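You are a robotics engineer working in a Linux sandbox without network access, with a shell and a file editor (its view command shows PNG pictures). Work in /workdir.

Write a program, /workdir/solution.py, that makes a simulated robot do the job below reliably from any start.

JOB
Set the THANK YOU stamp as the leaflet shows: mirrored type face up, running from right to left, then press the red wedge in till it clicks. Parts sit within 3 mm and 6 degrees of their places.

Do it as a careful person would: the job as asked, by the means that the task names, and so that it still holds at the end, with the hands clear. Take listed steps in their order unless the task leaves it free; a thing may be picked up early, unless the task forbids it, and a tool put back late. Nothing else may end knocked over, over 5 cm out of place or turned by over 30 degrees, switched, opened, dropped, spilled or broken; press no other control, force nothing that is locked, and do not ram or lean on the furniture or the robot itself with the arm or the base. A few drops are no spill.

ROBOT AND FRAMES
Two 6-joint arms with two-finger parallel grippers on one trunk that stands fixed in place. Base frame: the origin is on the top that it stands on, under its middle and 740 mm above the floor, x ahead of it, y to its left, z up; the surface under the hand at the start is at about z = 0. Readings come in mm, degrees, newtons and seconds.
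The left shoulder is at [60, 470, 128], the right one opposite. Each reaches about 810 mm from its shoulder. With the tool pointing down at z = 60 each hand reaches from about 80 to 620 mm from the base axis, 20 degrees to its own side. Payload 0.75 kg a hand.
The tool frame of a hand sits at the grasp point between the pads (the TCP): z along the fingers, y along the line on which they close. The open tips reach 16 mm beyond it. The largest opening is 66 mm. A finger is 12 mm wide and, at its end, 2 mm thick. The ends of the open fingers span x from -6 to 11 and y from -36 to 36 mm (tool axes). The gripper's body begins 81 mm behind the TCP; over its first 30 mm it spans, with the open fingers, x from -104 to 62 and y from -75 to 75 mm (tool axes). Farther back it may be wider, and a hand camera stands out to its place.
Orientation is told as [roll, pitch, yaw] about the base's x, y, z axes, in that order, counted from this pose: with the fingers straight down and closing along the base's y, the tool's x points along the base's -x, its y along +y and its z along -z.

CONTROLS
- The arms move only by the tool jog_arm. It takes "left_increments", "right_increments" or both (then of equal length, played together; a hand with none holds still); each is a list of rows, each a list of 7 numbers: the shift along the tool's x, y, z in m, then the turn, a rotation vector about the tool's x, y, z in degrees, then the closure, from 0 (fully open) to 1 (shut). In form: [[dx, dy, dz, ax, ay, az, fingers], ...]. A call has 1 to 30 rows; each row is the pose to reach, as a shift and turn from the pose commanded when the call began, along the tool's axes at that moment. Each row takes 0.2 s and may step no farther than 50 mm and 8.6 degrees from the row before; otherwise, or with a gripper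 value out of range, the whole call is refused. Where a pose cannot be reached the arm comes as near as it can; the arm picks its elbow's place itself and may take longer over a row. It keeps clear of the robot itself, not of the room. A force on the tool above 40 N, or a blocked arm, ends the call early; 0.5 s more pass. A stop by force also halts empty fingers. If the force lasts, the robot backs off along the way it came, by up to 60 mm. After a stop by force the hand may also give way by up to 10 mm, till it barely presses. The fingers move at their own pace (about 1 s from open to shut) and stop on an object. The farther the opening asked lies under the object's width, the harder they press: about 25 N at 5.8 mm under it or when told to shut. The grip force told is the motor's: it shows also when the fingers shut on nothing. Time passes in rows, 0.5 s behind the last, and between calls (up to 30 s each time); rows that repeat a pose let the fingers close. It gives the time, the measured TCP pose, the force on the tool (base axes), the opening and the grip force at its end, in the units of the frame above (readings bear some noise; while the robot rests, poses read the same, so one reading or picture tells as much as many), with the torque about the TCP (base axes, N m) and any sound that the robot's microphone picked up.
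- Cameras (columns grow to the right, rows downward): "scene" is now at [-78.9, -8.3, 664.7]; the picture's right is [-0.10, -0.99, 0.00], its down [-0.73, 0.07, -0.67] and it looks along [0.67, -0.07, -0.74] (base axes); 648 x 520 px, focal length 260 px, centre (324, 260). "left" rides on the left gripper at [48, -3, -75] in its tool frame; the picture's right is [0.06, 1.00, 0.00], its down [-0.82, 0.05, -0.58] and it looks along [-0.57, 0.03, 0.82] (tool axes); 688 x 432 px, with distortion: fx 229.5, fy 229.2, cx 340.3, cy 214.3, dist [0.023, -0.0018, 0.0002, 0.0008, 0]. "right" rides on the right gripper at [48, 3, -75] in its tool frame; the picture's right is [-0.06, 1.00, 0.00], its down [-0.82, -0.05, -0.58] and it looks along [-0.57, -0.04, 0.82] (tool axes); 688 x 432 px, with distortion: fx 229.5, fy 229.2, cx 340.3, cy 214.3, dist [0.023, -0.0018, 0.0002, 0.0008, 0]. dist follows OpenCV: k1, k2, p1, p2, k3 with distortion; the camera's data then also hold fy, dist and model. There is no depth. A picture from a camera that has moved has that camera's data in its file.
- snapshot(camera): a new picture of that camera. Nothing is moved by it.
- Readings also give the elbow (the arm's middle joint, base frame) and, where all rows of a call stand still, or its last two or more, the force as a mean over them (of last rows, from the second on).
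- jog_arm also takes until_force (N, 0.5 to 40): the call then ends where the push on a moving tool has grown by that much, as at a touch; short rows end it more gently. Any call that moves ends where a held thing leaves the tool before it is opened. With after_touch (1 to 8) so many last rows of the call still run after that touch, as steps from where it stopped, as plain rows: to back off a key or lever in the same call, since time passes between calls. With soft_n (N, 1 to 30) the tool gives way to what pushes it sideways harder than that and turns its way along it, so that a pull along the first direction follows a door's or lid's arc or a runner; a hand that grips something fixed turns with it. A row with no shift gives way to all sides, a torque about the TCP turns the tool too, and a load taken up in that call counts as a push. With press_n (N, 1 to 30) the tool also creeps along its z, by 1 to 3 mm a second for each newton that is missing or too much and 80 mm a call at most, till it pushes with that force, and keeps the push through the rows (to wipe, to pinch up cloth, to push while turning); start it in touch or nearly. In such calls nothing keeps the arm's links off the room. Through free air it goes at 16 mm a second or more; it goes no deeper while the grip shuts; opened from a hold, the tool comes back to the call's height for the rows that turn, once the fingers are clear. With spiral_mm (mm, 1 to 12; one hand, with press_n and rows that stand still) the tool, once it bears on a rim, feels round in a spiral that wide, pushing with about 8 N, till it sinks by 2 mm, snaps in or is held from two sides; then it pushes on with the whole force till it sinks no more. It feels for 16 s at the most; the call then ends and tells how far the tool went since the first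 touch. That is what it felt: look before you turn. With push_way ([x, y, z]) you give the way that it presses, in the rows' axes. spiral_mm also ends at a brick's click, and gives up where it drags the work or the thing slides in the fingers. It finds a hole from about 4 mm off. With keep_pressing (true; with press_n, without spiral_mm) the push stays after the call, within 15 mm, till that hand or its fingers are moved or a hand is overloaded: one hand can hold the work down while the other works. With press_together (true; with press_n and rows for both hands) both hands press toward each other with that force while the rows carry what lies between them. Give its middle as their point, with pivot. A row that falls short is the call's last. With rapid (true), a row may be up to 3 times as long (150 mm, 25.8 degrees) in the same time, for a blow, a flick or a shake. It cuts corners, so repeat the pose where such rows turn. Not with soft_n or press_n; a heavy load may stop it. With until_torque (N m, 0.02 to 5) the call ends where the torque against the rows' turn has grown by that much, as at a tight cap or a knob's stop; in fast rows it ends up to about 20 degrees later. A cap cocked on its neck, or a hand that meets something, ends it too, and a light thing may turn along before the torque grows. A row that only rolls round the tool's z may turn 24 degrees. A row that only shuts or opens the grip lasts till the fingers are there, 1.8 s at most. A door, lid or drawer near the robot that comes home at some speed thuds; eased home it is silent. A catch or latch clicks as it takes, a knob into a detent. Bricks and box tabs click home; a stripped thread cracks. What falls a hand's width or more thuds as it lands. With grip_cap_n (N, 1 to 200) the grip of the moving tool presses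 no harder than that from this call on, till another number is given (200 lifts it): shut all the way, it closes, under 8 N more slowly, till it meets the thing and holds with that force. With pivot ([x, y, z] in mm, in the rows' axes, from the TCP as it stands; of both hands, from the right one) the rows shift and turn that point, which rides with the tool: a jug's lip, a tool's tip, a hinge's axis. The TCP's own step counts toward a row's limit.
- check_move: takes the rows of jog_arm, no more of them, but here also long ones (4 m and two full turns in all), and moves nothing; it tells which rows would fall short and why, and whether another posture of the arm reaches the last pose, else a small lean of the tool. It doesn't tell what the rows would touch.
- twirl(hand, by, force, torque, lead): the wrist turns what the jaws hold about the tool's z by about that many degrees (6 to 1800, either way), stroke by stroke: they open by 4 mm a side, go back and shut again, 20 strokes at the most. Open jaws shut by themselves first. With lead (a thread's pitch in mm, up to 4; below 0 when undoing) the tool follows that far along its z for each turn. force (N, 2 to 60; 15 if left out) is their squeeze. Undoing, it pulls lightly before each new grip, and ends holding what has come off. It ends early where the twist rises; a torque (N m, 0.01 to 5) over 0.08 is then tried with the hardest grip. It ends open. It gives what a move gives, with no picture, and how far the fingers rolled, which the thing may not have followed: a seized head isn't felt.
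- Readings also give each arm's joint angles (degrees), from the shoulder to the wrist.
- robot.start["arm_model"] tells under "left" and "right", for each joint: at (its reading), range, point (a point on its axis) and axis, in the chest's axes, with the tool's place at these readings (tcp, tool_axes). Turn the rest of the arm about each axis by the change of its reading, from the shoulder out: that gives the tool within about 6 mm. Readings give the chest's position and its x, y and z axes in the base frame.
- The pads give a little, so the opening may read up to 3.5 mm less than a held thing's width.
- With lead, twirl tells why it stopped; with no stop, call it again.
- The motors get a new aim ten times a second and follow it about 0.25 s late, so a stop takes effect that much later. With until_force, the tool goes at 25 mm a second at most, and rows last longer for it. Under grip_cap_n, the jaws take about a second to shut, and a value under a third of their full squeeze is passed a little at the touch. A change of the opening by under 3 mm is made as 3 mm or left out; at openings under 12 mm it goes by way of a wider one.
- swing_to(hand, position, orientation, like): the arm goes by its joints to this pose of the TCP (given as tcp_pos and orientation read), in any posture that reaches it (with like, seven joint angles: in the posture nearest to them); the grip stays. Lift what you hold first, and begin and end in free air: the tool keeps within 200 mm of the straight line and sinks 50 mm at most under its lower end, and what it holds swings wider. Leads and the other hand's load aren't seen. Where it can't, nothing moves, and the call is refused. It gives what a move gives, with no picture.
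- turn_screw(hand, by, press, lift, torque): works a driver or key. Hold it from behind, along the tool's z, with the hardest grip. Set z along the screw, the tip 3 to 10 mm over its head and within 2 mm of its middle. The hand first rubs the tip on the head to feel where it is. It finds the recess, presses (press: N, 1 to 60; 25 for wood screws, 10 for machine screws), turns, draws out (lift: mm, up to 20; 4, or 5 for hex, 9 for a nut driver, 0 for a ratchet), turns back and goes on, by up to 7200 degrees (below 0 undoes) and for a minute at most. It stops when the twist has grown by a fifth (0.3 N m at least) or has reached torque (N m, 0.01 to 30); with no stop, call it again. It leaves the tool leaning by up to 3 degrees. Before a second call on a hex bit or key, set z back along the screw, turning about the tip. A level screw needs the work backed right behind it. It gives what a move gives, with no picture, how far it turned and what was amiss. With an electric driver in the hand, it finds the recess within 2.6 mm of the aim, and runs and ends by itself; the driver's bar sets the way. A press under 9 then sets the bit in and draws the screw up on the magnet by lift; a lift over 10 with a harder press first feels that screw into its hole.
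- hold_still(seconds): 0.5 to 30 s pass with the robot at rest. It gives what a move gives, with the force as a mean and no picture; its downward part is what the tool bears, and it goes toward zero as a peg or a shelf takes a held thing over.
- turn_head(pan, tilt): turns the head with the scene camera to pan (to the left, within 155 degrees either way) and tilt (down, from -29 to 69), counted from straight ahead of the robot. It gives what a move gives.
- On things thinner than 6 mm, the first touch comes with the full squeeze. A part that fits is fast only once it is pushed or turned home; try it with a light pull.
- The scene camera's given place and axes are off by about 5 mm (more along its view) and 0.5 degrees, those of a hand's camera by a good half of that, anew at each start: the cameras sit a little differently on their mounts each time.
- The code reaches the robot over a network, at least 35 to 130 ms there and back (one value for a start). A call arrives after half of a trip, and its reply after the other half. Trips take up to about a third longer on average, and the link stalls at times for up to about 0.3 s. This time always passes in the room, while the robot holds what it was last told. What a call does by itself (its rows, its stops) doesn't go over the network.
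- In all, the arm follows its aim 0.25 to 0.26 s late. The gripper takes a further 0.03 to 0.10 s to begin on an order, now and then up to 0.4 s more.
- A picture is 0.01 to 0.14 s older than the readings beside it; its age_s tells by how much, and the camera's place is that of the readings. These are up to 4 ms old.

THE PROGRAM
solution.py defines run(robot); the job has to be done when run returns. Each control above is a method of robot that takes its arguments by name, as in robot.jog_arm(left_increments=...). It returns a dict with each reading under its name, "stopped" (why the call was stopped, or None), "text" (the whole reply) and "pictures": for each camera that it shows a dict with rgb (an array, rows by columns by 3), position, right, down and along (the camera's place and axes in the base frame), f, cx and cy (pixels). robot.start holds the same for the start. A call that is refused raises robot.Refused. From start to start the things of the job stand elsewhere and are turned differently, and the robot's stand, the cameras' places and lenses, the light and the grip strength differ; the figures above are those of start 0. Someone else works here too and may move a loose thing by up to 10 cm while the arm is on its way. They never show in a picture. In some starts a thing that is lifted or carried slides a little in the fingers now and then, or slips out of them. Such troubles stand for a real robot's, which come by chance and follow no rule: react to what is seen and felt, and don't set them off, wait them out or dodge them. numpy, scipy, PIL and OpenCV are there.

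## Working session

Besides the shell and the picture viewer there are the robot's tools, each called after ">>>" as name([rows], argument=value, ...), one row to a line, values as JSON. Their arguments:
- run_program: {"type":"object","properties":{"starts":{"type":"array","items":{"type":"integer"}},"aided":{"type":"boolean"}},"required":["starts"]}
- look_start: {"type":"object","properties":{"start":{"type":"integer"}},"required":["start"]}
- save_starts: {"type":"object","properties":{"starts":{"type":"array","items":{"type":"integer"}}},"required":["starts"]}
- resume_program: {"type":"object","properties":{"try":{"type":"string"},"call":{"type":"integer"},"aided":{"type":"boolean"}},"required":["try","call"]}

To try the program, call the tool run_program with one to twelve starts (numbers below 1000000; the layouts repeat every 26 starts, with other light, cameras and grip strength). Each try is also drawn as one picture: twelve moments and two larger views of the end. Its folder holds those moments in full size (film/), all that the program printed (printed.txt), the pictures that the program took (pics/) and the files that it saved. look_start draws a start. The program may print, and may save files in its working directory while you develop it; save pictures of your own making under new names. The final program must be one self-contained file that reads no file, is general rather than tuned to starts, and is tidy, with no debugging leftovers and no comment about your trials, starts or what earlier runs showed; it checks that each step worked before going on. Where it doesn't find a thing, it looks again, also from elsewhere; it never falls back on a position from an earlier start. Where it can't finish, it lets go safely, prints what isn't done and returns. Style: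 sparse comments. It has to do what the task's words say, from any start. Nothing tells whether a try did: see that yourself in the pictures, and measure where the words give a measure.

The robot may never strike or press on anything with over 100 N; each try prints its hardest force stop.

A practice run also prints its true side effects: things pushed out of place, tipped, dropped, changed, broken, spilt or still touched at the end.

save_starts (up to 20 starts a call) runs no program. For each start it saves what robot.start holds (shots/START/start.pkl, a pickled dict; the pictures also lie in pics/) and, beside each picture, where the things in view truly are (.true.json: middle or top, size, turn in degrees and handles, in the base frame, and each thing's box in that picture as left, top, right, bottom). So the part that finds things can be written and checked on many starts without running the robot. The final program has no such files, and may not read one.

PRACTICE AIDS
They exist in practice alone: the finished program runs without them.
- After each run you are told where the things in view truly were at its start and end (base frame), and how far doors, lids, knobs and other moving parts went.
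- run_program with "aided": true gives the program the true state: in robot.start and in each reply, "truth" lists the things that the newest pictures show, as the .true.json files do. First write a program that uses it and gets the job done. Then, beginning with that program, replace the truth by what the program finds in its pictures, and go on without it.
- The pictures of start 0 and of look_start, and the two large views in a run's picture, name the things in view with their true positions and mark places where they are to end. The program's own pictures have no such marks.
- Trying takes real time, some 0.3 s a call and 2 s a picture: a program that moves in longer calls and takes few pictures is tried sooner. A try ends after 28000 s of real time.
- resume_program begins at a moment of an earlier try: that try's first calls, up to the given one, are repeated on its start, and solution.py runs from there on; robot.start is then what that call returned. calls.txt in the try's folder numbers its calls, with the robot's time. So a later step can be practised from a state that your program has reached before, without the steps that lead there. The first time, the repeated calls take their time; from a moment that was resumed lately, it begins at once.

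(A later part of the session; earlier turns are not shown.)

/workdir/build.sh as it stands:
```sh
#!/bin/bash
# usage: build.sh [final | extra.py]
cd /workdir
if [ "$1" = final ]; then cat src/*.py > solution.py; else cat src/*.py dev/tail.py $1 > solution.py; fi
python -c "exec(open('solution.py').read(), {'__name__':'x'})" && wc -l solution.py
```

```bash
cd /workdir && cat src/g_find.py dev/tail.py dev/nv.sh; ./build.sh
```

```text
# Finding the parts

STANCES = [np.eye(3), turn_y(-np.pi / 2), rot(EX * np.pi / 2), turn_y(np.pi), turn_y(np.pi / 2), rot(-EX * np.pi / 2)]
SLANTS = [turn_z(rad(a)) @ turn_y(rad(tilt)) for tilt, step in ((27, 45), (58, 30), (90, 15)) for a in range(0, 360, step)]
PITCH, SPAN, SLACK = 1.25, 13, 12


def square(n):
    u, v = np.meshgrid(*[np.arange(-n, n + 1) * PITCH] * 2)
    return np.stack([u, v, 0 * u], -1)


def letter_templates():
    keys, patterns, masks = [], [], []
    for shape in SHAPES.values():
        for a in range(0, (180 if shape.twofold else 360) * shape.typed, 15):
            P = square(SPAN).reshape(-1, 3) @ turn_z(rad(a))
            mask = np.all(np.abs(P) < shape.half - 0.5, 1)
            pattern = (shape.shade(P) - shape.shade(P)[mask].mean()) * mask
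            keys.append((shape, turn_z(rad(a))))
            patterns.append(pattern / norm(pattern))
            masks.append(mask)
    return keys, np.array(patterns, np.float32).T, np.array(masks, np.float32).T


TEMPLATES, PATTERNS, MASKS = letter_templates()


class Part:
    """A shape fitted to some views, starting from a guess of its pose."""

    def __init__(self, shape, views, guess, B, others, search=0, flat=False):
        self.shape, self.name, self.views, self.others, self.flat = shape, shape.name, views, others, flat
        fit = Fit(views, lambda v, T: shape.edges(v, T, others), guess, B, search)
        self.T, self.quality, self.mass = fit.T, fit.quality, fit.mass
        matches = [m for m in (shape.likeness(v, self.T, others) for v in views) if m is not None]
        self.match = max(matches, default=None)
        coloured, area = sum(shape.colour(v, self.T, others) for v in views)
        self.colour = (coloured + 80) / (area + 80)
        self.score = self.quality + self.colour + (self.match or 0)

    @property
    def solid(self):
        return self.T, self.shape.box

    @property
    def place(self):
        return self.T[:3, 3]

    def overlap(self):
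        return -Solids([TABLE, *FIXTURES, *self.others]).distance(apply(self.T, self.shape.dots.reshape(-1, 3))).min()

    def sure(self, match=0.7):
        if self.match is None:
            return self.quality > 0.4 and self.mass > 12 and self.colour > 0.85 and self.overlap() < 3.5
        return self.match > match and self.score > 1.4 + match and self.overlap() < 3.5

    def again(self, views, shift=2, degrees=4, search=0):
        return Part(self.shape, views, self.T, spread(shift, degrees), self.others, search)

    def on_ground(self, views, search=0):
        """The same part refitted flat on the ground, on the side that is lowest now."""
        k = np.argmax(np.abs(self.T[2, :3]))
        R = rot(np.cross(self.T[:3, k] * np.sign(self.T[2, k]), EZ)) @ self.T[:3, :3]
        guess = put_on_ray(views[-1], self.shape, R, self.place)
        B = upright_spread(guess, [2, 2, 0.1], [0.1, 0.1, 3])
        return Part(self.shape, views, guess, B, self.others, search, flat=True)

    def refit(self, view, others):
        """The part as a new view shows it, helped by the old ones where they agree; None if it isn't there."""
        self.others = others
        seen = self.again([view], 2.5, 4, 10).again([view])
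        if seen.sure(0.6) and self.views:
            both = seen.again([*self.views[-2:], view])
            seen = both if both.sure(0.6) and both.quality > 0.9 * min(seen.quality, self.quality) else seen
        seen = seen.settled()
        if self.flat and not (seen.flat and seen.sure(0.6)):
            flat = self.on_ground([view], 10)
            seen = flat if flat.sure(0.6) and (flat.score > seen.score - 0.2 or not seen.sure(0.6)) else seen
        return seen if seen.sure(0.6) else None

    def settled(self):
        """The flat pose, where that explains the views about as well."""
        if np.abs(self.T[2, :3]).max() < math.cos(rad(15)):
            return self
        flat = self.on_ground(self.views)
        good = norm(flat.place - self.place) < 7 and flat.overlap() < 1.5 and flat.score > self.score - 0.2
        return flat if good else self


def upright_spread(T, shift, degrees):
    return twists_in(pose(T[:3, :3]), spread(shift, degrees))


def put_on_ray(view, shape, R, through):
    """The pose in which the shape, turned by R, rests on the ground with its middle on the ray through a point."""
    eye, p = view.cam[:3, 3], through
    for _ in range(2):
        z = ground_height(p) - (shape.corners @ R[2]).min()
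        p = eye + (through - eye) * (z - eye[2]) / (through[2] - eye[2])
    return pose(R, p)


def letter_guesses(view, seed, slants, others):
    out = []
    toward = (view.cam[:3, 3] - seed) / norm(view.cam[:3, 3] - seed)
    count = MASKS.sum(0)
    for R in (R for R in slants if R[:, 2] @ toward > 0.3):
        uv = view.pixels(apply(pose(R, seed + R[:, 2] * INK_LEVEL), square(SPAN + SLACK)))
        flat = view.at(uv, view.tone)
        wooden = cv2.blur(np.float32(view.coloured(uv, True)), (13, 13))[SPAN:-SPAN, SPAN:-SPAN].reshape(-1, 1)
        windows = np.lib.stride_tricks.sliding_window_view(flat - flat.mean(), (2 * SPAN + 1,) * 2)
        windows = windows.reshape(-1, len(PATTERNS))
        score = windows @ PATTERNS / np.sqrt(windows ** 2 @ MASKS - (windows @ MASKS) ** 2 / count + GRAIN ** 2 * count)
        score -= 0.8 * wooden
        for k in np.argsort(-score.max(0))[:4]:
            shape, turn = TEMPLATES[k]
            T = put_on_ray(view, shape, R @ turn, seed + R @ square(SLACK).reshape(-1, 3)[score[:, k].argmax()])
            coloured, area = shape.colour(view, T, others)
            out.append((score[:, k].max() - 0.4 * (area - coloured) / (area + 150), shape, T))
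    return [g[1:] for g in sorted(out, key=lambda g: -g[0])[:8] if g[0] > 0.4]


def read_letter(view, seed, others):
    """The block near the seed whose type face the view shows, or None."""
    found, best = [], None
    for slants in ([np.eye(3)], SLANTS):
        for _ in range(2):
            for shape, T in letter_guesses(view, seed, slants, others):
                part = Part(shape, [view], T, upright_spread(T, [2.5, 2.5, 4], 8), others, 10).again([view]).settled()
                found += [part] if part.match and part.sure() else []
            best = max(found, key=lambda p: p.score + p.mass / 80, default=None)
            if not best or norm(best.place - seed) < 6:
                break
            seed = best.place
        if best and best.match > 0.85 and best.quality > 0.5:
            break
    return best


def colour_blob(view, seed, wooden, others):
    """The middle of the wooden or else red patch at the seed, and its area."""
    ray = seed - view.cam[:3, 3]
    grid = square(16)[..., :2] @ np.linalg.svd(ray[None])[2][1:]
    area = 0
    for _ in range(3):
        uv = view.pixels(seed + grid)
        hit = cv2.morphologyEx(np.uint8(view.coloured(uv, wooden)), cv2.MORPH_OPEN, np.ones((5, 5), np.uint8))
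        P = seed + grid[(hit > 0) & view.sees(uv) & (norm(grid, axis=2) < 18)]
        P = P[~hidden(P + 0.2 * (P - view.cam[:3, 3]), view.cam[:3, 3], others)]
        area = len(P) * PITCH ** 2
        seed = P.mean(0) if area else seed
    return seed, area


def match_outline(shapes, views, seed, others):
    """The part that best explains the outline at the seed in the views, or None."""
    middle, area = colour_blob(views[-1], seed, shapes[0].typed, others)
    if area < 150:
        return None
    found = []
    for shape, k, a in itertools.product(shapes, (0, 1, 2, 3), range(0, 360, 20)):
        T = put_on_ray(views[-1], shape, turn_z(rad(a)) @ STANCES[k], middle)
        if all(shape.facing(v, T)[-1] < 0.4 for v in views) or not shape.typed:
            found.append(Part(shape, views, T, upright_spread(T, [2, 2, 1], [3, 3, 8]), others))
    found = sorted(found, key=lambda p: -p.quality - p.colour)[:8]
    found = [p.again(views, 2.5, 10, 10).again(views).settled() for p in found]
    return max((p for p in found if p.sure()), key=lambda p: p.quality + p.colour, default=None)


class Overview:
    """A picture laid flat in the board's frame, and what stands out in it."""
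    STEP = 2.5
    GRID = np.stack([*np.meshgrid(np.arange(-260, 290, STEP), np.arange(-500, 500, STEP), indexing="ij"),
                     np.full((220, 400), 16.0)], -1)

    def __init__(self, view, board, screens, first=None):
        self.view = view
        uv = view.pixels(self.GRID)
        self.img = np.dstack([np.log(view.at(uv).mean(2) + 25), 1.2 * view.at(uv, view.hue)])
        odd = np.minimum(*[norm(self.img - median_filter(self.img, size), axis=2) for size in ((41, 1, 1), (1, 41, 1))])
        table = ~self.covered([SLAB, *RIMS], 1)
        hue = np.where(table, self.img[..., 1], np.median(self.img[table, 1]))
        odd = np.maximum(odd * ~self.covered(RIMS, 0), 2 * (hue - median_filter(hue, 17)))
        holder = self.covered([(HERE, box((-36, 36), (-114, 114), (0, 32)))], 2)
        change = self.img - (first or self).img
        odd[holder] = 0.6 * norm(change - np.median(change[holder], 0), axis=2)[holder]
        self.odd = np.clip(median_filter(odd, 3) / 0.07 - 0.9, 0, 1)
        where = apply(board, self.GRID)
        self.open = view.sees(uv) & ~self.covered(screens, 2) & (where[..., 0] > -10) & (np.abs(where[..., 1]) < 500)

    def covered(self, solids, grow):
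        mask = np.zeros(self.GRID.shape[:2], np.uint8)
        eye = self.view.cam[:3, 3]
        for T, corners in solids:
            P = apply(T, list(itertools.product(*corners.T))) - eye
            cells = ((eye + P * (16 - eye[2]) / P[:, 2:] - self.GRID[0, 0]) / self.STEP)[:, 1::-1]
            cv2.fillConvexPoly(mask, cv2.convexHull(np.rint(cells).astype(np.int32)), 1)
        return cv2.dilate(mask, np.ones((2 * grow + 1,) * 2, np.uint8)) > 0

    def shows(self, part):
        inside = self.covered([part.solid], 0)
        return (self.odd[inside] * self.open[inside]).sum() > 0.15 * self.open[inside].sum() - 2

    def seeds(self, known, least):
        """The places of the things that stand out and aren't known yet, strongest first."""
        odd = self.odd * (self.open & ~self.covered(known, 2))
        mass = cv2.GaussianBlur(odd, (0, 0), 3.2)
        peaks = np.argwhere((mass == maximum_filter(mass, 11)) & (mass > least))
        peaks = sorted(peaks, key=lambda c: -mass[tuple(c)])
        return [put_on_ray(self.view, SHAPES["N"], np.eye(3), self.GRID[tuple(c)])[:3, 3] for c in peaks]


# ---- development harness ----
import pickle, time, traceback, os
np.set_printoptions(precision=1, suppress=True, linewidth=200)
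LOG, NOTES, TRUTH, CLOCK, OFFLINE, LIMIT = [], [], {}, [0.0], False, dict(mishaps=5, time=800)
def note(*a):
    NOTES.append('%3d %5.1f ' % (len(LOG), CLOCK[0]) + ' '.join(str(x) for x in a))
def tname(n):
    n = n.replace('letter ', '').replace(' block', '').replace('locking ', '').replace('stamp ', '').replace('type ', '')
    return n.upper() if len(n) == 1 else n
class Recorder:
    def __init__(self, robot):
        self._r = robot; self.start = robot.start; self.Refused = robot.Refused; self._truth(robot.start)
        if 'left' not in self.start['pictures']:
            self.start = {**robot.start, 'pictures': {c: robot.snapshot(camera=c)['pictures'][c] for c in SIDES}}; LIMIT['time'] += robot.start['time']
    def _truth(self, r):
        for t in r.get('truth') or []: TRUTH[tname(t['name'])] = t
    def __getattr__(self, name):
        def call(**kw):
            if sum('MISHAP' in n for n in NOTES) > LIMIT['mishaps'] or CLOCK[0] > LIMIT['time']: raise TimeoutError('dev limit')
            try: r = getattr(self._r, name)(**kw)
            except self._r.Refused as e:
                note('REFUSED', name, e); LOG.append((name, kw, 'refused')); raise
            self._truth(r); CLOCK[0] = r.get('time', CLOCK[0])
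            LOG.append((name, kw, {**r, 'pictures': {c: {k: v for k, v in p.items() if k != 'rgb'} for c, p in r.get('pictures', {}).items()}}))
            extra = [l for l in r.get('text', '').split('\n') if name not in ('snapshot', 'check_move') and not l.startswith(('left_', 'right_', 'chest', 'head', 'time')) and 'joints allow' not in l and 'stops so far' not in l]
            if extra or r.get('stopped'): note('TEXT', name, r.get('stopped'), extra)
            return r
        return call
def true_at(name):
    if name not in TRUTH or 'holder' not in TRUTH: return None
    h, t = TRUTH['holder'], TRUTH[name]; H = pose(turn_z(rad(h['yaw'] + 90)), [*h['centre'][:2], 0])
    return apply(inv(H), [*t['centre'][:2], np.mean(t['foot_top_z'])]), t['yaw'] - h['yaw'] - 90, t['tilt']
def show(x):
    if isinstance(x, Part):
        t = true_at(x.name); s = '<%s %s yaw%.0f tilt%.0f %s m%.2f q%.2f n%d' % (x.name, x.place.round(1), math.degrees(math.atan2(x.T[1, 0], x.T[0, 0])), math.degrees(math.acos(min(1, x.T[2, 2]))), 'flat' * int(x.flat), x.match or 0, x.quality, len(x.views))
        return s + ('' if t is None else ' | err %s yaw%.0f tilt%.0f' % ((x.place - t[0]).round(1), (t[1] + 180) % 360 - 180, t[2])) + '>'
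    if isinstance(x, Move): return '<%s %s cost%.1f open%.0f %s %s>' % (x.arm.side, x.key, x.cost, x.opening, 'FINAL' if x.final else 'aside', show(x.target))
    if isinstance(x, Arm): return x.side
    if isinstance(x, View): return 'view%s%s' % (x.cam[:3, 3].round(0), '' if getattr(x, 'placed', True) else ' UNPLACED')
    if isinstance(x, np.ndarray) and x.shape == (4, 4): return '%s az%.0f lean%.0f' % (x[:3, 3].round(1), math.degrees(math.atan2(x[1, 0], x[0, 0])), math.degrees(math.acos(min(1, abs(x[2, 2])))))
    if isinstance(x, np.ndarray): return str(x.round(1))
    if isinstance(x, (list, Solids)) or callable(x): return ''
    return str(x)
def trace(cls, name, after=None, before=False):
    f = getattr(cls, name)
    def g(self, *a, **k):
        t = time.process_time()
        if before: note('>', name, *map(show, a))
        try: r = f(self, *a, **k)
        except Mishap as e:
            if not hasattr(e, 'told'): note('MISHAP', name, e); e.told = True
            raise
        if not before or r is not None: note('  ' * (cls is Arm) + name, *map(show, a), '->', show(r), after(self, *a) if after else '', '(%.1fs)' % (time.process_time() - t) if time.process_time() - t > .7 else '')
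        return r
    setattr(cls, name, g)
def dgap(A, B): return (gap(A, B) * [1, 1, 1, 57.3, 57.3, 57.3]).round(1)
for n in ('travel', 'go', 'lower'): trace(Arm, n, lambda s, T, *a: 'miss %s rot %s F%s' % (s.miss(T).round(1), dgap(s.tool(), T)[3:], s.reply[s.side + '_wrist_force']))
trace(Arm, 'grip', lambda s, *a: s.width); trace(Arm, 'reaches'); trace(Arm, 'press', lambda s, *a: s.clicked)
for n in ('examine', 'find_again', 'look_at'): trace(Job, n)
for n in ('take', 'survey', 'set_aside', 'set_in_row', 'press_wedge', 'recover', 'clear_away', 'check_row'): trace(Job, n, before=True)
_see = Job.see_load
def see(self, arm):
    old = arm.load[1]; r = _see(self, arm); n = arm.load[0].name; t = true_at(n)
    note('see_load', r, dgap(arm.load[1], old), '' if t is None else 'err %s' % ((arm.tool() @ arm.load[1])[:3, 3] - t[0]).round(1)); return r
Job.see_load = see
_look = Job.look
def look(self, arm):
    old = arm.tool(); v = _look(self, arm); g = dgap(v.cam @ inv(arm.mount), old)
    if not v.placed or np.abs(g).max() > .7: note('  look', v.placed, g)
    return v
Job.look = look
trace(Planner, 'plan')
_run = run
def run(robot):
    t = time.time()
    robot = Recorder(robot)
    try: _run(robot)
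    except Exception: note(traceback.format_exc()); print(traceback.format_exc()[-200:])
    print('calls', len(LOG), 'sim %.0f' % CLOCK[0], 'real %.0f' % (time.time() - t), 'cpu %.0f' % time.process_time(), 'mishaps', [n[:3] + n[16:60] for n in NOTES if 'MISHAP' in n][:8])
    if not OFFLINE:
        open('notes.txt', 'w').write('\n'.join(NOTES) + '\n'); pickle.dump(dict(log=LOG, start=robot.start), open('log.pkl', 'wb'))
#!/bin/bash
# nv.sh run from to [pattern]
grep -v "joints allow" runs/$1/notes.txt | awk -v a=${2:-0} -v b=${3:-9999} '$1>=a && $1<=b' | grep -E "${4:-.}" | sed -E 's/ -> None//; s/ +/ /g; s/\[ /[/g; s/ \]/]/g; s/^ ?([0-9]+ [0-9.]+) find_again <[^>]*> /\1 again /; s/^ ?([0-9]+ [0-9.]+) take .* -> /\1 took /; s/rot \[[^]]*\]//' | cut -c1-${W:-200}
1820 solution.py
```

>>> run_program(starts=[1,3,8,2,4,5,6,10,11,12], aided=true)

```text
start 1: the program ran to its end; ended at 498 s after 306 calls; force stops 0; side effects: none; picture: runs/018_start1/film.png
truly, at the start (base frame, mm): letter t block middle [241.0, 272.0, 16.0], turned 165.0 degrees; letter h block middle [190.0, -310.0, 20.0], turned 19.0 degrees; letter a block middle [217.0, -196.0, 20.0], turned -180.0 degrees; letter n block middle [207.0, 163.0, 20.0], turned 32.0 degrees; letter k block middle [241.0, -370.0, 12.0], turned -107.0 degrees; heart block middle [282.0, 242.0, 12.0], turned -65.0 degrees; letter y block middle [291.0, 122.0, 12.0], turned 162.0 degrees; letter o block middle [155.0, 299.0, 12.0], turned -82.0 degrees; letter u block middle [142.0, -254.0, 20.0], turned 125.0 degrees; locking wedge middle [102.0, -262.0, 15.0], turned 144.0 degrees; leaflet middle [426.0, -9.0, 133.0], turned -92.0 degrees; stamp holder middle [152.0, -43.0, 19.0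], turned -90.0 degrees; type board middle [167.0, -43.0, 8.0], turned -90.0 degrees; letter e block middle [127.0, 170.0, 20.0], turned -95.0 degrees; letter l block middle [207.0, -256.0, 20.0], turned -87.0 degrees
truly, at the end (base frame, mm): letter t block middle [151.0, -128.0, 32.0], turned -90.0 degrees; letter h block middle [151.0, -110.0, 32.0], turned 90.0 degrees; letter a block middle [151.0, -91.0, 32.0], turned -90.0 degrees; letter n block middle [152.0, -72.0, 32.0], turned 90.0 degrees; letter k block middle [151.0, -54.0, 32.0], turned -90.0 degrees; heart block middle [152.0, -34.0, 32.0], turned -90.0 degrees; letter y block middle [152.0, -15.0, 32.0], turned -90.0 degrees; letter o block middle [152.0, 3.0, 32.0], turned -90.0 degrees; letter u block middle [151.0, 23.0, 32.0], turned -90.0 degrees; locking wedge middle [152.0, 41.0, 31.0], turned -90.0 degrees; letter l block middle [207.0, -256.0, 20.0], turned -87.0 degrees; letter e block middle [127.0, 170.0, 20.0], turned -95.0 degrees; stamp holder middle [152.0, -43.0, 19.0], turned -90.0 degrees; type board middle [167.0, -43.0, 8.0], turned -90.0 degrees
calls 306 sim 498 real 570 cpu 32 mishaps []

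start 3: the program ran to its end; ended at 577 s after 367 calls; force stops 0; side effects: none; picture: runs/018_start3/film.png
truly, at the start (base frame, mm): letter t block middle [155.0, 356.0, 12.0], turned -118.0 degrees; letter h block middle [231.0, -241.0, 20.0], turned -114.0 degrees; letter a block middle [48.0, -277.0, 9.0], turned -69.0 degrees; letter n block middle [293.0, 312.0, 12.0], turned 150.0 degrees; letter k block middle [48.0, -234.0, 9.0], turned 36.0 degrees; heart block middle [57.0, 204.0, 16.0], turned 172.0 degrees; letter y block middle [218.0, 280.0, 20.0], turned -139.0 degrees; letter o block middle [278.0, 216.0, 12.0], turned 152.0 degrees; letter u block middle [189.0, -248.0, 20.0], turned 54.0 degrees; locking wedge middle [166.0, -183.0, 15.0], turned 12.0 degrees; leaflet middle [430.0, 127.0, 133.0], turned -87.0 degrees; letter l block middle [207.0, -206.0, 20.0], turned -87.0 degrees; stamp holder middle [152.0, 7.0, 19.0], turned -90.0 degrees; type board middle [167.0, 7.0, 8.0], turned -90.0 degrees; letter e block middle [127.0, 220.0, 20.0], turned -95.0 degrees
truly, at the end (base frame, mm): letter t block middle [152.0, -78.0, 32.0], turned -90.0 degrees; letter h block middle [152.0, -60.0, 32.0], turned -90.0 degrees; letter a block middle [152.0, -41.0, 32.0], turned -90.0 degrees; letter n block middle [152.0, -23.0, 32.0], turned 90.0 degrees; letter k block middle [152.0, -4.0, 32.0], turned -90.0 degrees; heart block middle [152.0, 15.0, 32.0], turned -90.0 degrees; letter y block middle [152.0, 35.0, 32.0], turned -90.0 degrees; letter o block middle [152.0, 53.0, 32.0], turned -90.0 degrees; letter u block middle [152.0, 73.0, 32.0], turned -90.0 degrees; locking wedge middle [152.0, 91.0,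 31.0], turned -90.0 degrees; letter l block middle [207.0, -206.0, 20.0], turned -87.0 degrees; letter e block middle [127.0, 220.0, 20.0], turned -95.0 degrees; leaflet middle [430.0, 127.0, 133.0], turned -87.0 degrees
calls 367 sim 576 real 668 cpu 40 mishaps []

start 8: the program ran to its end; ended at 404 s after 275 calls; force stops 0; side effects: none; picture: runs/018_start8/film.png
truly, at the start (base frame, mm): letter t block middle [263.0, 337.0, 12.0], turned -48.0 degrees; letter h block middle [105.0, -249.0, 20.0], turned -101.0 degrees; letter a block middle [213.0, -319.0, 12.0], turned -104.0 degrees; letter n block middle [122.0, 186.0, 20.0], turned 87.0 degrees; letter k block middle [99.0, -139.0, 20.0], turned -74.0 degrees; heart block middle [159.0, 267.0, 20.0], turned 168.0 degrees; letter y block middle [192.0, 346.0, 12.0], turned -48.0 degrees; letter o block middle [297.0, 268.0, 12.0], turned 83.0 degrees; letter u block middle [165.0, -190.0, 20.0], turned 3.0 degrees; locking wedge middle [168.0, -265.0, 15.0], turned 135.0 degrees; leaflet middle [427.0, 15.0, 133.0], turned -80.0 degrees; letter l block middle [207.0, -206.0, 20.0], turned -87.0 degrees; letter e block middle [127.0, 220.0, 20.0], turned -95.0 degrees; stamp holder middle [152.0, 7.0, 19.0], turned -90.0 degrees; type board middle [167.0, 7.0, 8.0], turned -90.0 degrees
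truly, at the end (base frame, mm): letter t block middle [152.0, -78.0, 32.0], turned -90.0 degrees; letter h block middle [152.0, -60.0, 32.0], turned -90.0 degrees; letter a block middle [152.0, -41.0, 32.0], turned -90.0 degrees; letter n block middle [152.0, -22.0, 32.0], turned 90.0 degrees; letter k block middle [152.0, -4.0, 32.0], turned -90.0 degrees; heart block middle [152.0, 16.0, 32.0], turned -90.0 degrees; letter y block middle [152.0, 35.0, 32.0], turned -90.0 degrees; letter o block middle [152.0, 53.0, 32.0], turned 90.0 degrees; letter u block middle [152.0, 73.0, 32.0], turned -90.0 degrees; locking wedge middle [152.0, 91.0, 31.0], turned -90.0 degrees; letter l block middle [207.0, -206.0, 20.0], turned -87.0 degrees; letter e block middle [127.0, 220.0, 20.0], turned -95.0 degrees; leaflet middle [427.0, 15.0, 133.0], turned -80.0 degrees; stamp holder middle [152.0, 7.0, 19.0], turned -90.0 degrees
calls 275 sim 404 real 489 cpu 24 mishaps []

start 2: the program ran to its end; ended at 505 s after 325 calls; force stops 0; side effects: none; picture: runs/018_start2/film.png
truly, at the start (base frame, mm): letter t block middle [289.0, 215.0, 20.0], turned -11.0 degrees; letter h block middle [257.0, -273.0, 12.0], turned 180.0 degrees; letter a block middle [163.0, -265.0, 12.0], turned -38.0 degrees; letter n block middle [386.0, 240.0, 12.0], turned -42.0 degrees; letter k block middle [294.0, -209.0, 20.0], turned -36.0 degrees; heart block middle [364.0, 392.0, 12.0], turned -99.0 degrees; letter y block middle [212.0, 382.0, 12.0], turned -7.0 degrees; letter o block middle [156.0, 288.0, 16.0], turned 82.0 degrees; letter u block middle [300.0, -268.0, 12.0], turned -167.0 degrees; locking wedge middle [161.0, -142.0, 7.0], turned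 -175.0 degrees; letter l block middle [307.0, -156.0, 20.0], turned -87.0 degrees; stamp holder middle [252.0, 57.0, 19.0], turned -90.0 degrees; type board middle [267.0, 57.0, 8.0], turned -90.0 degrees; letter e block middle [227.0, 270.0, 20.0], turned -95.0 degrees; leaflet middle [530.0, 95.0, 133.0], turned -95.0 degrees
truly, at the end (base frame, mm): letter t block middle [252.0, -28.0, 32.0], turned -90.0 degrees; letter h block middle [251.0, -10.0, 32.0], turned -90.0 degrees; letter a block middle [252.0, 9.0, 32.0], turned -90.0 degrees; letter n block middle [252.0, 28.0, 32.0], turned -90.0 degrees; letter k block middle [252.0, 46.0, 32.0], turned -90.0 degrees; heart block middle [252.0, 66.0, 32.0], turned -90.0 degrees; letter y block middle [252.0, 85.0, 32.0], turned -90.0 degrees; letter o block middle [252.0, 104.0, 32.0], turned -90.0 degrees; letter u block middle [252.0, 124.0, 32.0], turned -91.0 degrees; locking wedge middle [252.0, 141.0, 31.0], turned 90.0 degrees; letter e block middle [227.0, 270.0, 20.0], turned -95.0 degrees; letter l block middle [307.0, -156.0, 20.0], turned -87.0 degrees; stamp holder middle [252.0, 57.0, 19.0], turned -90.0 degrees; type board middle [267.0, 57.0, 8.0], turned -90.0 degrees; leaflet middle [530.0, 95.0, 133.0], turned -95.0 degrees
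calls 325 sim 505 real 631 cpu 49 mishaps []

start 4: the program ran to its end; ended at 482 s after 299 calls; force stops 0; side effects: none; picture: runs/018_start4/film.png
truly, at the start (base frame, mm): letter t block middle [232.0, 229.0, 20.0], turned -178.0 degrees; letter h block middle [190.0, -105.0, 20.0], turned 111.0 degrees; letter a block middle [150.0, -112.0, 20.0], turned -17.0 degrees; letter n block middle [174.0, 389.0, 12.0], turned 126.0 degrees; letter k block middle [215.0, -195.0, 20.0], turned -27.0 degrees; heart block middle [335.0, 214.0, 12.0], turned -61.0 degrees; letter y block middle [324.0, 312.0, 16.0], turned -49.0 degrees; letter o block middle [289.0, 400.0, 12.0], turned -120.0 degrees; letter u block middle [146.0, -209.0, 20.0], turned -134.0 degrees; locking wedge middle [199.0, -268.0, 7.0], turned -110.0 degrees; leaflet middle [470.0, 2.0, 133.0], turned -90.0 degrees; letter l block middle [257.0, -156.0, 20.0], turned -87.0 degrees; stamp holder middle [202.0, 57.0, 19.0], turned -90.0 degrees; type board middle [217.0, 57.0, 8.0], turned -90.0 degrees; letter e block middle [177.0, 270.0, 20.0], turned -95.0 degrees
truly, at the end (base frame, mm): letter t block middle [202.0, -27.0, 32.0], turned -90.0 degrees; letter h block middle [202.0, -9.0, 32.0], turned 90.0 degrees; letter a block middle [202.0, 10.0, 32.0], turned -90.0 degrees; letter n block middle [202.0, 28.0, 32.0], turned -90.0 degrees; letter k block middle [202.0, 46.0, 32.0], turned -90.0 degrees; heart block middle [202.0, 66.0, 32.0], turned -90.0 degrees; letter y block middle [202.0, 85.0, 32.0], turned -90.0 degrees; letter o block middle [201.0, 104.0, 32.0], turned -90.0 degrees; letter u block middle [201.0, 124.0, 32.0], turned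 -90.0 degrees; locking wedge middle [201.0, 142.0, 31.0], turned 90.0 degrees; letter e block middle [177.0, 270.0, 20.0], turned -95.0 degrees; letter l block middle [257.0, -156.0, 20.0], turned -87.0 degrees; stamp holder middle [202.0, 57.0, 19.0], turned -90.0 degrees; type board middle [217.0, 57.0, 8.0], turned -90.0 degrees
calls 299 sim 482 real 577 cpu 48 mishaps []

start 5: the program ran to its end; ended at 800 s after 388 calls; force stops 0; side effects: none; picture: runs/018_start5/film.png
truly, at the start (base frame, mm): letter t block middle [255.0, 299.0, 12.0], turned -110.0 degrees; letter h block middle [220.0, -311.0, 20.0], turned -22.0 degrees; letter a block middle [201.0, -214.0, 20.0], turned 19.0 degrees; letter n block middle [328.0, 306.0, 12.0], turned -6.0 degrees; letter k block middle [180.0, -261.0, 20.0], turned -46.0 degrees; heart block middle [107.0, 186.0, 16.0], turned 144.0 degrees; letter y block middle [246.0, 217.0, 20.0], turned -38.0 degrees; letter o block middle [345.0, 163.0, 12.0], turned -42.0 degrees; letter u block middle [249.0, -218.0, 20.0], turned -152.0 degrees; locking wedge middle [127.0, -364.0, 7.0], turned 21.0 degrees; leaflet middle [468.0, -143.0, 133.0], turned -93.0 degrees; letter l block middle [257.0, -256.0, 20.0], turned -87.0 degrees; letter e block middle [177.0, 170.0, 20.0], turned -95.0 degrees; stamp holder middle [202.0, -43.0, 19.0], turned -90.0 degrees; type board middle [217.0, -43.0, 8.0], turned -90.0 degrees
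truly, at the end (base frame, mm): letter t block middle [202.0, -128.0, 32.0], turned -90.0 degrees; letter h block middle [202.0, -110.0, 32.0], turned 90.0 degrees; letter a block middle [202.0, -91.0, 32.0], turned -90.0 degrees; letter n block middle [202.0, -73.0, 32.0], turned -90.0 degrees; letter k block middle [202.0, -54.0, 32.0], turned -90.0 degrees; heart block middle [202.0, -35.0, 32.0], turned -90.0 degrees; letter y block middle [202.0, -15.0, 32.0], turned -90.0 degrees; letter o block middle [202.0, 3.0, 32.0], turned -90.0 degrees; letter u block middle [202.0, 23.0, 32.0], turned -90.0 degrees; locking wedge middle [127.0, -364.0, 7.0], turned 21.0 degrees; letter l block middle [257.0, -256.0, 20.0], turned -87.0 degrees; stamp holder middle [202.0, -44.0, 19.0], turned -90.0 degrees; letter e block middle [177.0, 170.0, 20.0], turned -95.0 degrees; type board middle [217.0, -43.0, 8.0], turned -90.0 degrees; leaflet middle [468.0, -143.0, 133.0], turned -93.0 degrees
CK[0] > LIMIT['time']: raise TimeoutError('dev limit')
                                                                                         ^^^^^^^^^^^^^^^^^^^^^^^^^^^^^^^
TimeoutError: dev limit

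calls 388 sim 800 real 1080 cpu 361 mishaps ['388ack (most recent call last):\n  File "solutio']

start 6: the program ran to its end; ended at 452 s after 299 calls; force stops 0; side effects: none; picture: runs/018_start6/film.png
truly, at the start (base frame, mm): letter t block middle [191.0, 213.0, 20.0], turned -71.0 degrees; letter h block middle [207.0, -304.0, 20.0], turned -96.0 degrees; letter a block middle [203.0, -372.0, 12.0], turned 107.0 degrees; letter n block middle [150.0, 223.0, 20.0], turned -161.0 degrees; letter k block middle [257.0, -368.0, 12.0], turned 35.0 degrees; heart block middle [215.0, 274.0, 16.0], turned -24.0 degrees; letter y block middle [274.0, 270.0, 12.0], turned 148.0 degrees; letter o block middle [161.0, 301.0, 12.0], turned 170.0 degrees; letter u block middle [207.0, -208.0, 20.0], turned -85.0 degrees; locking wedge middle [58.0, -275.0, 7.0], turned -152.0 degrees; leaflet middle [429.0, -136.0, 133.0], turned -91.0 degrees; stamp holder middle [152.0, -43.0, 19.0], turned -90.0 degrees; type board middle [167.0, -43.0, 8.0], turned -90.0 degrees; letter e block middle [127.0, 170.0, 20.0], turned -95.0 degrees; letter l block middle [207.0, -256.0, 20.0], turned -87.0 degrees
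truly, at the end (base frame, mm): letter t block middle [152.0, -128.0, 32.0], turned -90.0 degrees; letter h block middle [152.0, -110.0, 32.0], turned -90.0 degrees; letter a block middle [152.0, -91.0, 32.0], turned -90.0 degrees; letter n block middle [152.0, -72.0, 32.0], turned -90.0 degrees; letter k block middle [152.0, -54.0, 32.0], turned -90.0 degrees; heart block middle [152.0, -34.0, 32.0], turned -90.0 degrees; letter y block middle [152.0, -15.0, 32.0], turned -90.0 degrees; letter o block middle [152.0, 3.0, 32.0], turned 90.0 degrees; letter u block middle [152.0, 23.0, 32.0], turned -90.0 degrees; locking wedge middle [152.0, 41.0, 31.0], turned -90.0 degrees; letter l block middle [207.0, -256.0, 20.0], turned -87.0 degrees; letter e block middle [127.0, 170.0, 20.0], turned -95.0 degrees; leaflet middle [429.0, -136.0, 133.0], turned -91.0 degrees; stamp holder middle [152.0, -43.0, 19.0], turned -90.0 degrees; type board middle [167.0, -43.0, 8.0], turned -90.0 degrees
calls 299 sim 452 real 562 cpu 29 mishaps []

start 10: the program ran to its end; ended at 431 s after 283 calls; force stops 0; side effects: none; picture: runs/018_start10/film.png
truly, at the start (base frame, mm): letter t block middle [289.0, 209.0, 20.0], turned 27.0 degrees; letter h block middle [277.0, -157.0, 20.0], turned 72.0 degrees; letter a block middle [299.0, -315.0, 9.0], turned 102.0 degrees; letter n block middle [296.0, 355.0, 12.0], turned 168.0 degrees; letter k block middle [214.0, -154.0, 20.0], turned 173.0 degrees; heart block middle [242.0, 351.0, 12.0], turned -114.0 degrees; letter y block middle [209.0, 258.0, 20.0], turned 137.0 degrees; letter o block middle [327.0, 307.0, 12.0], turned 85.0 degrees; letter u block middle [168.0, -167.0, 20.0],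 turned -177.0 degrees; locking wedge middle [197.0, -220.0, 15.0], turned -73.0 degrees; leaflet middle [473.0, -95.0, 133.0], turned -97.0 degrees; letter l block middle [257.0, -206.0, 20.0], turned -87.0 degrees; stamp holder middle [202.0, 7.0, 19.0], turned -90.0 degrees; letter e block middle [177.0, 220.0, 20.0], turned -95.0 degrees; type board middle [217.0, 7.0, 8.0], turned -90.0 degrees
truly, at the end (base frame, mm): letter t block middle [202.0, -77.0, 32.0], turned -90.0 degrees; letter h block middle [202.0, -60.0, 32.0], turned 90.0 degrees; letter a block middle [202.0, -41.0, 32.0], turned -90.0 degrees; letter n block middle [202.0, -22.0, 32.0], turned 90.0 degrees; letter k block middle [202.0, -4.0, 32.0], turned -90.0 degrees; heart block middle [202.0, 16.0, 32.0], turned -90.0 degrees; letter y block middle [202.0, 35.0, 32.0], turned -90.0 degrees; letter o block middle [202.0, 54.0, 32.0], turned 90.0 degrees; letter u block middle [202.0, 74.0, 32.0], turned -90.0 degrees; locking wedge middle [202.0, 92.0, 31.0], turned 90.0 degrees; letter e block middle [177.0, 220.0, 20.0], turned -95.0 degrees; letter l block middle [257.0, -206.0, 20.0], turned -87.0 degrees; leaflet middle [473.0, -95.0, 133.0], turned -97.0 degrees; stamp holder middle [202.0, 7.0, 19.0], turned -90.0 degrees; type board middle [217.0, 7.0, 8.0], turned -90.0 degrees
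calls 283 sim 430 real 511 cpu 27 mishaps []

start 11: the program ran to its end; ended at 519 s after 323 calls; force stops 0; side effects: none; picture: runs/018_start11/film.png
truly, at the start (base frame, mm): letter t block middle [388.0, 214.0, 12.0], turned 81.0 degrees; letter h block middle [291.0, -271.0, 12.0], turned -173.0 degrees; letter a block middle [251.0, -190.0, 20.0], turned 113.0 degrees; letter n block middle [264.0, 229.0, 20.0], turned -31.0 degrees; letter k block middle [201.0, -188.0, 20.0], turned -16.0 degrees; heart block middle [213.0, 386.0, 11.0], turned 88.0 degrees; letter y block middle [308.0, 394.0, 12.0], turned 59.0 degrees; letter o block middle [258.0, 400.0, 12.0], turned -156.0 degrees; letter u block middle [163.0, -272.0, 12.0], turned 33.0 degrees; locking wedge middle [112.0, -125.0, 7.0], turned 36.0 degrees; stamp holder middle [252.0, 57.0, 19.0], turned -90.0 degrees; type board middle [267.0, 57.0, 8.0], turned -90.0 degrees; leaflet middle [522.0, 99.0, 133.0], turned -89.0 degrees; letter e block middle [227.0, 270.0, 20.0], turned -95.0 degrees; letter l block middle [307.0, -156.0, 20.0], turned -87.0 degrees
truly, at the end (base frame, mm): letter t block middle [253.0, -28.0, 32.0], turned -90.0 degrees; letter h block middle [252.0, -10.0, 32.0], turned 90.0 degrees; letter a block middle [252.0, 9.0, 32.0], turned -90.0 degrees; letter n block middle [253.0, 28.0, 32.0], turned -90.0 degrees; letter k block middle [252.0, 46.0, 32.0], turned -90.0 degrees; heart block middle [252.0, 66.0, 32.0], turned -90.0 degrees; letter y block middle [253.0, 85.0, 32.0], turned -90.0 degrees; letter o block middle [252.0, 104.0, 32.0], turned 90.0 degrees; letter u block middle [252.0, 123.0, 32.0], turned -90.0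 degrees; locking wedge middle [252.0, 141.0, 31.0], turned -90.0 degrees; letter e block middle [227.0, 270.0, 20.0], turned -95.0 degrees; letter l block middle [307.0, -156.0, 20.0], turned -87.0 degrees; stamp holder middle [252.0, 57.0, 19.0], turned -90.0 degrees; type board middle [267.0, 57.0, 8.0], turned -90.0 degrees; leaflet middle [522.0, 99.0, 133.0], turned -89.0 degrees
calls 323 sim 519 real 620 cpu 34 mishaps []

start 12: the program ran to its end; ended at 456 s after 296 calls; force stops 0; side effects: none; picture: runs/018_start12/film.png
truly, at the start (base frame, mm): letter t block middle [443.0, 114.0, 12.0], turned 118.0 degrees; letter h block middle [298.0, -358.0, 12.0], turned -167.0 degrees; letter a block middle [251.0, -252.0, 20.0], turned -75.0 degrees; letter n block middle [386.0, 302.0, 12.0], turned 148.0 degrees; letter k block middle [197.0, -316.0, 12.0], turned -179.0 degrees; heart block middle [442.0, 233.0, 12.0], turned 74.0 degrees; letter y block middle [323.0, 300.0, 12.0], turned -77.0 degrees; letter o block middle [295.0, 221.0, 20.0], turned -32.0 degrees; letter u block middle [381.0, -372.0, 12.0], turned -39.0 degrees; locking wedge middle [313.0, -310.0, 15.0], turned -20.0 degrees; letter l block middle [357.0, -256.0, 20.0], turned -87.0 degrees; stamp holder middle [302.0, -43.0, 19.0], turned -90.0 degrees; leaflet middle [530.0, -154.0, 133.0], turned -91.0 degrees; type board middle [317.0, -43.0, 8.0], turned -90.0 degrees; letter e block middle [277.0, 170.0, 20.0], turned -95.0 degrees
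truly, at the end (base frame, mm): letter t block middle [302.0, -127.0, 32.0], turned -90.0 degrees; letter h block middle [302.0, -110.0, 32.0], turned -90.0 degrees; letter a block middle [302.0, -91.0, 32.0], turned -90.0 degrees; letter n block middle [302.0, -72.0, 32.0], turned 90.0 degrees; letter k block middle [302.0, -54.0, 32.0], turned -90.0 degrees; heart block middle [302.0, -34.0, 32.0], turned -90.0 degrees; letter y block middle [302.0, -15.0, 32.0], turned -90.0 degrees; letter o block middle [302.0, 4.0, 32.0], turned -90.0 degrees; letter u block middle [302.0, 24.0, 32.0], turned -90.0 degrees; locking wedge middle [302.0, 42.0, 31.0], turned -90.0 degrees; letter l block middle [357.0, -256.0, 20.0], turned -87.0 degrees; letter e block middle [277.0, 170.0, 20.0], turned -95.0 degrees; leaflet middle [530.0, -154.0, 133.0], turned -91.0 degrees; stamp holder middle [302.0, -43.0, 19.0], turned -90.0 degrees; type board middle [317.0, -43.0, 8.0], turned -90.0 degrees
calls 296 sim 456 real 523 cpu 24 mishaps []
```

```bash
cd /workdir && for s in 1 3 8 2 4 6 10 11 12; do echo -n "$s: "; grep -c "heard" runs/018_start$s/notes.txt; done; grep -h "heard" runs/018_start*/notes.txt | cut -c1-120; W=220 dev/nv.sh 018_start5 255 330 | head -90
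```

```text
1: 1
3: 1
8: 1
2: 1
4: 1
6: 1
10: 1
11: 1
12: 1
298 484.5 TEXT jog_arm None ['heard: snap']
278 423.1 TEXT jog_arm None ['heard: snap']
317 507.7 TEXT jog_arm None ['heard: snap']
287 438.4 TEXT jog_arm None ['heard: snap']
320 498.1 TEXT jog_arm None ['heard: snap']
362 569.0 TEXT jog_arm None ['heard: snap']
294 474.2 TEXT jog_arm None ['heard: snap']
294 443.5 TEXT jog_arm None ['heard: snap']
270 396.0 TEXT jog_arm None ['heard: snap']
255 424.4 reaches [-65.4 -317.6 16.9] az-159 lean24 -> False 
255 424.4 took False 
255 424.4 plan [-75. -321.2 7.] az26 lean90 (1.9s)
255 424.4 plan [-75. -321.2 7.] az26 lean90 (2.0s)
255 424.4 plan [-75. -321.2 7.] az26 lean90 -> <right ('wedge', 'right', 0, 10) cost80.0 open28 aside [-54. -90. 15.] az0 lean90> (2.6s)
255 424.4 > take <wedge [-75. -321.2 7.] yaw26 tilt90 flat m0.00 q0.69 n3 | err [-0. -1.2 -0.] yaw21 tilt90> <right ('wedge', 'right', 0, 10) cost80.0 open28 aside [-54. -90. 15.] az0 lean90>
256 433.6 travel [-48.3 -311.2 60.] az-159 lean24 28.5 miss [0.2 -0.9 -0.2]  F[0.3, 0.9, 2.3] 
257 433.6 again view[-61. -316. 149.] -> <wedge [-75. -321.2 7.] yaw23 tilt90 flat m0.00 q0.70 n3 | err [0. -1.2 -0.] yaw21 tilt90> 
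258 433.6 reaches [-65.4 -317.6 16.9] az-159 lean24 -> False 
258 433.6 took False 
258 433.6 plan [-75. -321.2 7.] az23 lean90 (1.9s)
258 433.6 plan [-75. -321.2 7.] az23 lean90 (1.8s)
258 433.6 plan [-75. -321.2 7.] az23 lean90 -> <right ('wedge', 'right', 0, 10) cost83.0 open28 aside [-54. -90. 15.] az0 lean90> (2.4s)
258 433.6 > take <wedge [-75. -321.2 7.] yaw23 tilt90 flat m0.00 q0.70 n3 | err [0. -1.2 -0.] yaw21 tilt90> <right ('wedge', 'right', 0, 10) cost83.0 open28 aside [-54. -90. 15.] az0 lean90>
259 442.2 travel [-48.3 -311.2 60.] az-159 lean24 28.5 miss [-0.5 0.3 -0.1]  F[0.0, 0.3, 2.1] 
260 442.2 again view[-61. -315. 149.] -> <wedge [-75. -321.2 7.] yaw24 tilt90 flat m0.00 q0.71 n3 | err [-0. -1.2 -0.] yaw21 tilt90> 
261 442.2 reaches [-65.4 -317.6 16.9] az-159 lean24 -> False 
261 442.2 took False 
261 442.2 plan [-75. -321.2 7.] az24 lean90 (2.0s)
261 442.2 plan [-75. -321.2 7.] az24 lean90 (1.9s)
261 442.2 plan [-75. -321.2 7.] az24 lean90 -> <right ('wedge', 'right', 0, 10) cost86.1 open28 aside [-54. -90. 15.] az0 lean90> (2.3s)
261 442.2 > take <wedge [-75. -321.2 7.] yaw24 tilt90 flat m0.00 q0.71 n3 | err [-0. -1.2 -0.] yaw21 tilt90> <right ('wedge', 'right', 0, 10) cost86.1 open28 aside [-54. -90. 15.] az0 lean90>
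262 451.1 travel [-48.3 -311.1 60.] az-159 lean24 28.5 miss [0.2 0.3 0.5]  F[0.7, 0.7, 3.5] 
263 451.1 again view[-61. -315. 150.] -> <wedge [-75. -321.2 7.] yaw23 tilt90 flat m0.00 q0.70 n3 | err [-0. -1.2 -0.] yaw21 tilt90> 
264 451.1 reaches [-65.5 -317.6 16.9] az-159 lean24 -> False 
264 451.1 took False 
264 451.1 plan [-75. -321.2 7.] az23 lean90 (1.7s)
264 451.1 plan [-75. -321.2 7.] az23 lean90 (1.6s)
264 451.1 plan [-75. -321.2 7.] az23 lean90 -> <right ('wedge', 'right', 0, 10) cost89.1 open28 aside [-54. -90. 15.] az0 lean90> (2.1s)
264 451.1 > take <wedge [-75. -321.2 7.] yaw23 tilt90 flat m0.00 q0.70 n3 | err [-0. -1.2 -0.] yaw21 tilt90> <right ('wedge', 'right', 0, 10) cost89.1 open28 aside [-54. -90. 15.] az0 lean90>
265 459.2 travel [-48.3 -311.1 60.] az-159 lean24 28.5 miss [-0.2 -0.3 0.1]  F[0.8, 0.7, 1.9] 
266 459.2 again view[-61. -315. 149.] -> <wedge [-75. -321.2 7.] yaw29 tilt90 flat m0.00 q0.69 n3 | err [-0. -1.2 -0.] yaw21 tilt90> 
267 459.2 reaches [-65.5 -317.5 16.9] az-159 lean24 -> False 
267 459.2 took False 
267 459.2 plan [-75. -321.2 7.] az29 lean90 (1.7s)
267 459.2 plan [-75. -321.2 7.] az29 lean90 (1.7s)
267 459.2 plan [-75. -321.2 7.] az29 lean90 -> <right ('wedge', 'right', 0, 10) cost92.1 open28 aside [-54. -90. 15.] az0 lean90> (2.3s)
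267 459.2 > take <wedge [-75. -321.2 7.] yaw29 tilt90 flat m0.00 q0.69 n3 | err [-0. -1.2 -0.] yaw21 tilt90> <right ('wedge', 'right', 0, 10) cost92.1 open28 aside [-54. -90. 15.] az0 lean90>
268 467.4 travel [-48.4 -311. 60.] az-159 lean24 28.5 miss [0.5 0. 0.]  F[1.3, 0.8, 3.1] 
269 467.4 again view[-61. -315. 149.] -> <wedge [-75. -321.2 7.] yaw27 tilt90 flat m0.00 q0.68 n3 | err [-0. -1.2 -0.] yaw21 tilt90> 
270 467.4 reaches [-65.4 -317.6 16.9] az-159 lean24 -> False 
270 467.4 took False 
270 467.4 plan [-75. -321.2 7.] az27 lean90 (1.6s)
270 467.4 plan [-75. -321.2 7.] az27 lean90 (1.7s)
270 467.4 plan [-75. -321.2 7.] az27 lean90 -> <right ('wedge', 'right', 0, 10) cost95.1 open28 aside [-54. -90. 15.] az0 lean90> (2.2s)
270 467.4 > take <wedge [-75. -321.2 7.] yaw27 tilt90 flat m0.00 q0.68 n3 | err [-0. -1.2 -0.] yaw21 tilt90> <right ('wedge', 'right', 0, 10) cost95.1 open28 aside [-54. -90. 15.] az0 lean90>
271 475.5 travel [-48.3 -311.1 60.] az-159 lean24 28.5 miss [-0.4 -0.1 0.3]  F[0.4, 0.6, 2.0] 
272 475.5 again view[-62. -315. 150.] -> <wedge [-75. -321.2 7.] yaw31 tilt90 flat m0.00 q0.70 n3 | err [0. -1.2 -0.] yaw21 tilt90> 
273 475.5 reaches [-65.4 -317.6 16.9] az-159 lean24 -> False 
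273 475.5 took False 
273 475.5 plan [-75. -321.2 7.] az31 lean90 (1.7s)
273 475.5 plan [-75. -321.2 7.] az31 lean90 (1.6s)
273 475.5 plan [-75. -321.2 7.] az31 lean90 -> <right ('wedge', 'right', 0, 10) cost98.0 open28 aside [-54. -90. 15.] az0 lean90> (2.1s)
273 475.5 > take <wedge [-75. -321.2 7.] yaw31 tilt90 flat m0.00 q0.70 n3 | err [0. -1.2 -0.] yaw21 tilt90> <right ('wedge', 'right', 0, 10) cost98.0 open28 aside [-54. -90. 15.] az0 lean90>
274 483.5 travel [-48.3 -311.1 60.] az-159 lean24 28.5 miss [-0.3 -0.1 -0.4]  F[0.0, 0.1, 2.4] 
275 483.5 again view[-61. -315. 149.] -> <wedge [-75. -321.3 7.] yaw30 tilt90 flat m0.00 q0.69 n3 | err [-0. -1.3 -0.] yaw21 tilt90> 
276 483.5 reaches [-65.4 -317.6 16.9] az-159 lean24 -> False 
276 483.5 took False 
276 483.5 plan [-75. -321.3 7.] az30 lean90 (1.7s)
276 483.5 plan [-75. -321.3 7.] az30 lean90 (1.6s)
276 483.5 plan [-75. -321.3 7.] az30 lean90 -> <right ('wedge', 'right', 0, 10) cost101.0 open28 aside [-54. -90. 15.] az0 lean90> (2.2s)
276 483.5 > take <wedge [-75. -321.3 7.] yaw30 tilt90 flat m0.00 q0.69 n3 | err [-0. -1.3 -0.] yaw21 tilt90> <right ('wedge', 'right', 0, 10) cost101.0 open28 aside [-54. -90. 15.] az0 lean90>
277 491.6 travel [-48.3 -311.1 60.] az-159 lean24 28.5 miss [0.3 0.3 -0.7]  F[0.7, 0.8, 2.3] 
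278 491.6 again view[-61. -315. 149.] -> <wedge [-75. -321.2 7.] yaw29 tilt90 flat m0.00 q0.69 n3 | err [-0. -1.2 -0.] yaw21 tilt90> 
279 491.6 reaches [-65.5 -317.6 16.9] az-159 lean24 -> False 
279 491.6 took False 
279 491.6 plan [-75. -321.2 7.] az29 lean90 (1.6s)
279 491.6 plan [-75. -321.2 7.] az29 lean90 (1.9s)
279 491.6 plan [-75. -321.2 7.] az29 lean90 -> <right ('wedge', 'right', 0, 10) cost104.0 open28 aside [-54. -90. 15.] az0 lean90> (2.2s)
279 491.6 > take <wedge [-75. -321.2 7.] yaw29 tilt90 flat m0.00 q0.69 n3 | err [-0. -1.2 -0.] yaw21 tilt90> <right ('wedge', 'right', 0, 10) cost104.0 open28 aside [-54. -90. 15.] az0 lean90>
280 499.8 travel [-48.4 -311. 60.] az-159 lean24 28.5 miss [1.1 0.4 0.2]  F[1.2, 0.2, 2.9] 
281 499.8 again view[-60. -315. 150.] -> <wedge [-75.1 -321.2 7.] yaw29 tilt90 flat m0.00 q0.68 n3 | err [-0.1 -1.2 -0.] yaw21 tilt90> 
282 499.8 reaches [-65.5 -317.6 16.9] az-159 lean24 -> False 
282 499.8 took False 
282 499.8 plan [-75.1 -321.2 7.] az29 lean90 (1.6s)
282 499.8 plan [-75.1 -321.2 7.] az29 lean90 (1.7s)
282 499.8 plan [-75.1 -321.2 7.] az29 lean90 -> <right ('wedge', 'right', 0, 10) cost107.1 open28 aside [-54. -90. 15.] az0 lean90> (2.1s)
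282 499.8 > take <wedge [-75.1 -321.2 7.] yaw29 tilt90 flat m0.00 q0.68 n3 | err [-0.1 -1.2 -0.] yaw21 tilt90> <right ('wedge', 'right', 0, 10) cost107.1 open28 aside [-54. -90. 15.] az0 lean90>
283 507.8 travel [-48.4 -311. 60.] az-159 lean24 28.5 miss [-0.3 0. -0.3]  F[0.3, 0.7, 4.2] 
284 507.8 again view[-61. -315. 149.] -> <wedge [-75.1 -321.2 7.] yaw29 tilt90 flat m0.00 q0.68 n3 | err [-0.1 -1.2 -0.] yaw21 tilt90> 
285 507.8 reaches [-65.5 -317.6 16.9] az-159 lean24 -> False 
285 507.8 took False 
285 507.8 plan [-75.1 -321.2 7.] az29 lean90 (1.8s)
285 507.8 plan [-75.1 -321.2 7.] az29 lean90 (1.8s)
285 507.8 plan [-75.1 -321.2 7.] az29 lean90 -> <right ('wedge', 'right', 0, 10) cost110.1 open28 aside [-54. -90. 15.] az0 lean90> (2.3s)
285 507.8 > take <wedge [-75.1 -321.2 7.] yaw29 tilt90 flat m0.00 q0.68 n3 | err [-0.1 -1.2 -0.] yaw21 tilt90> <right ('wedge', 'right', 0, 10) cost110.1 open28 aside [-54. -90. 15.] az0 lean90>
286 516.4 travel [-48.4 -311.1 60.] az-159 lean24 28.5 miss [0.3 -0.5 1.2]  F[-0.9, 0.4, 3.0] 
287 516.4 again view[-61. -316. 150.] -> <wedge [-75. -321.2 7.] yaw27 tilt90 flat m0.00 q0.68 n3 | err [-0. -1.2 -0.] yaw21 tilt90> 
288 516.4 reaches [-65.4 -317.6 16.9] az-159 lean24 -> False 
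288 516.4 took False 
```

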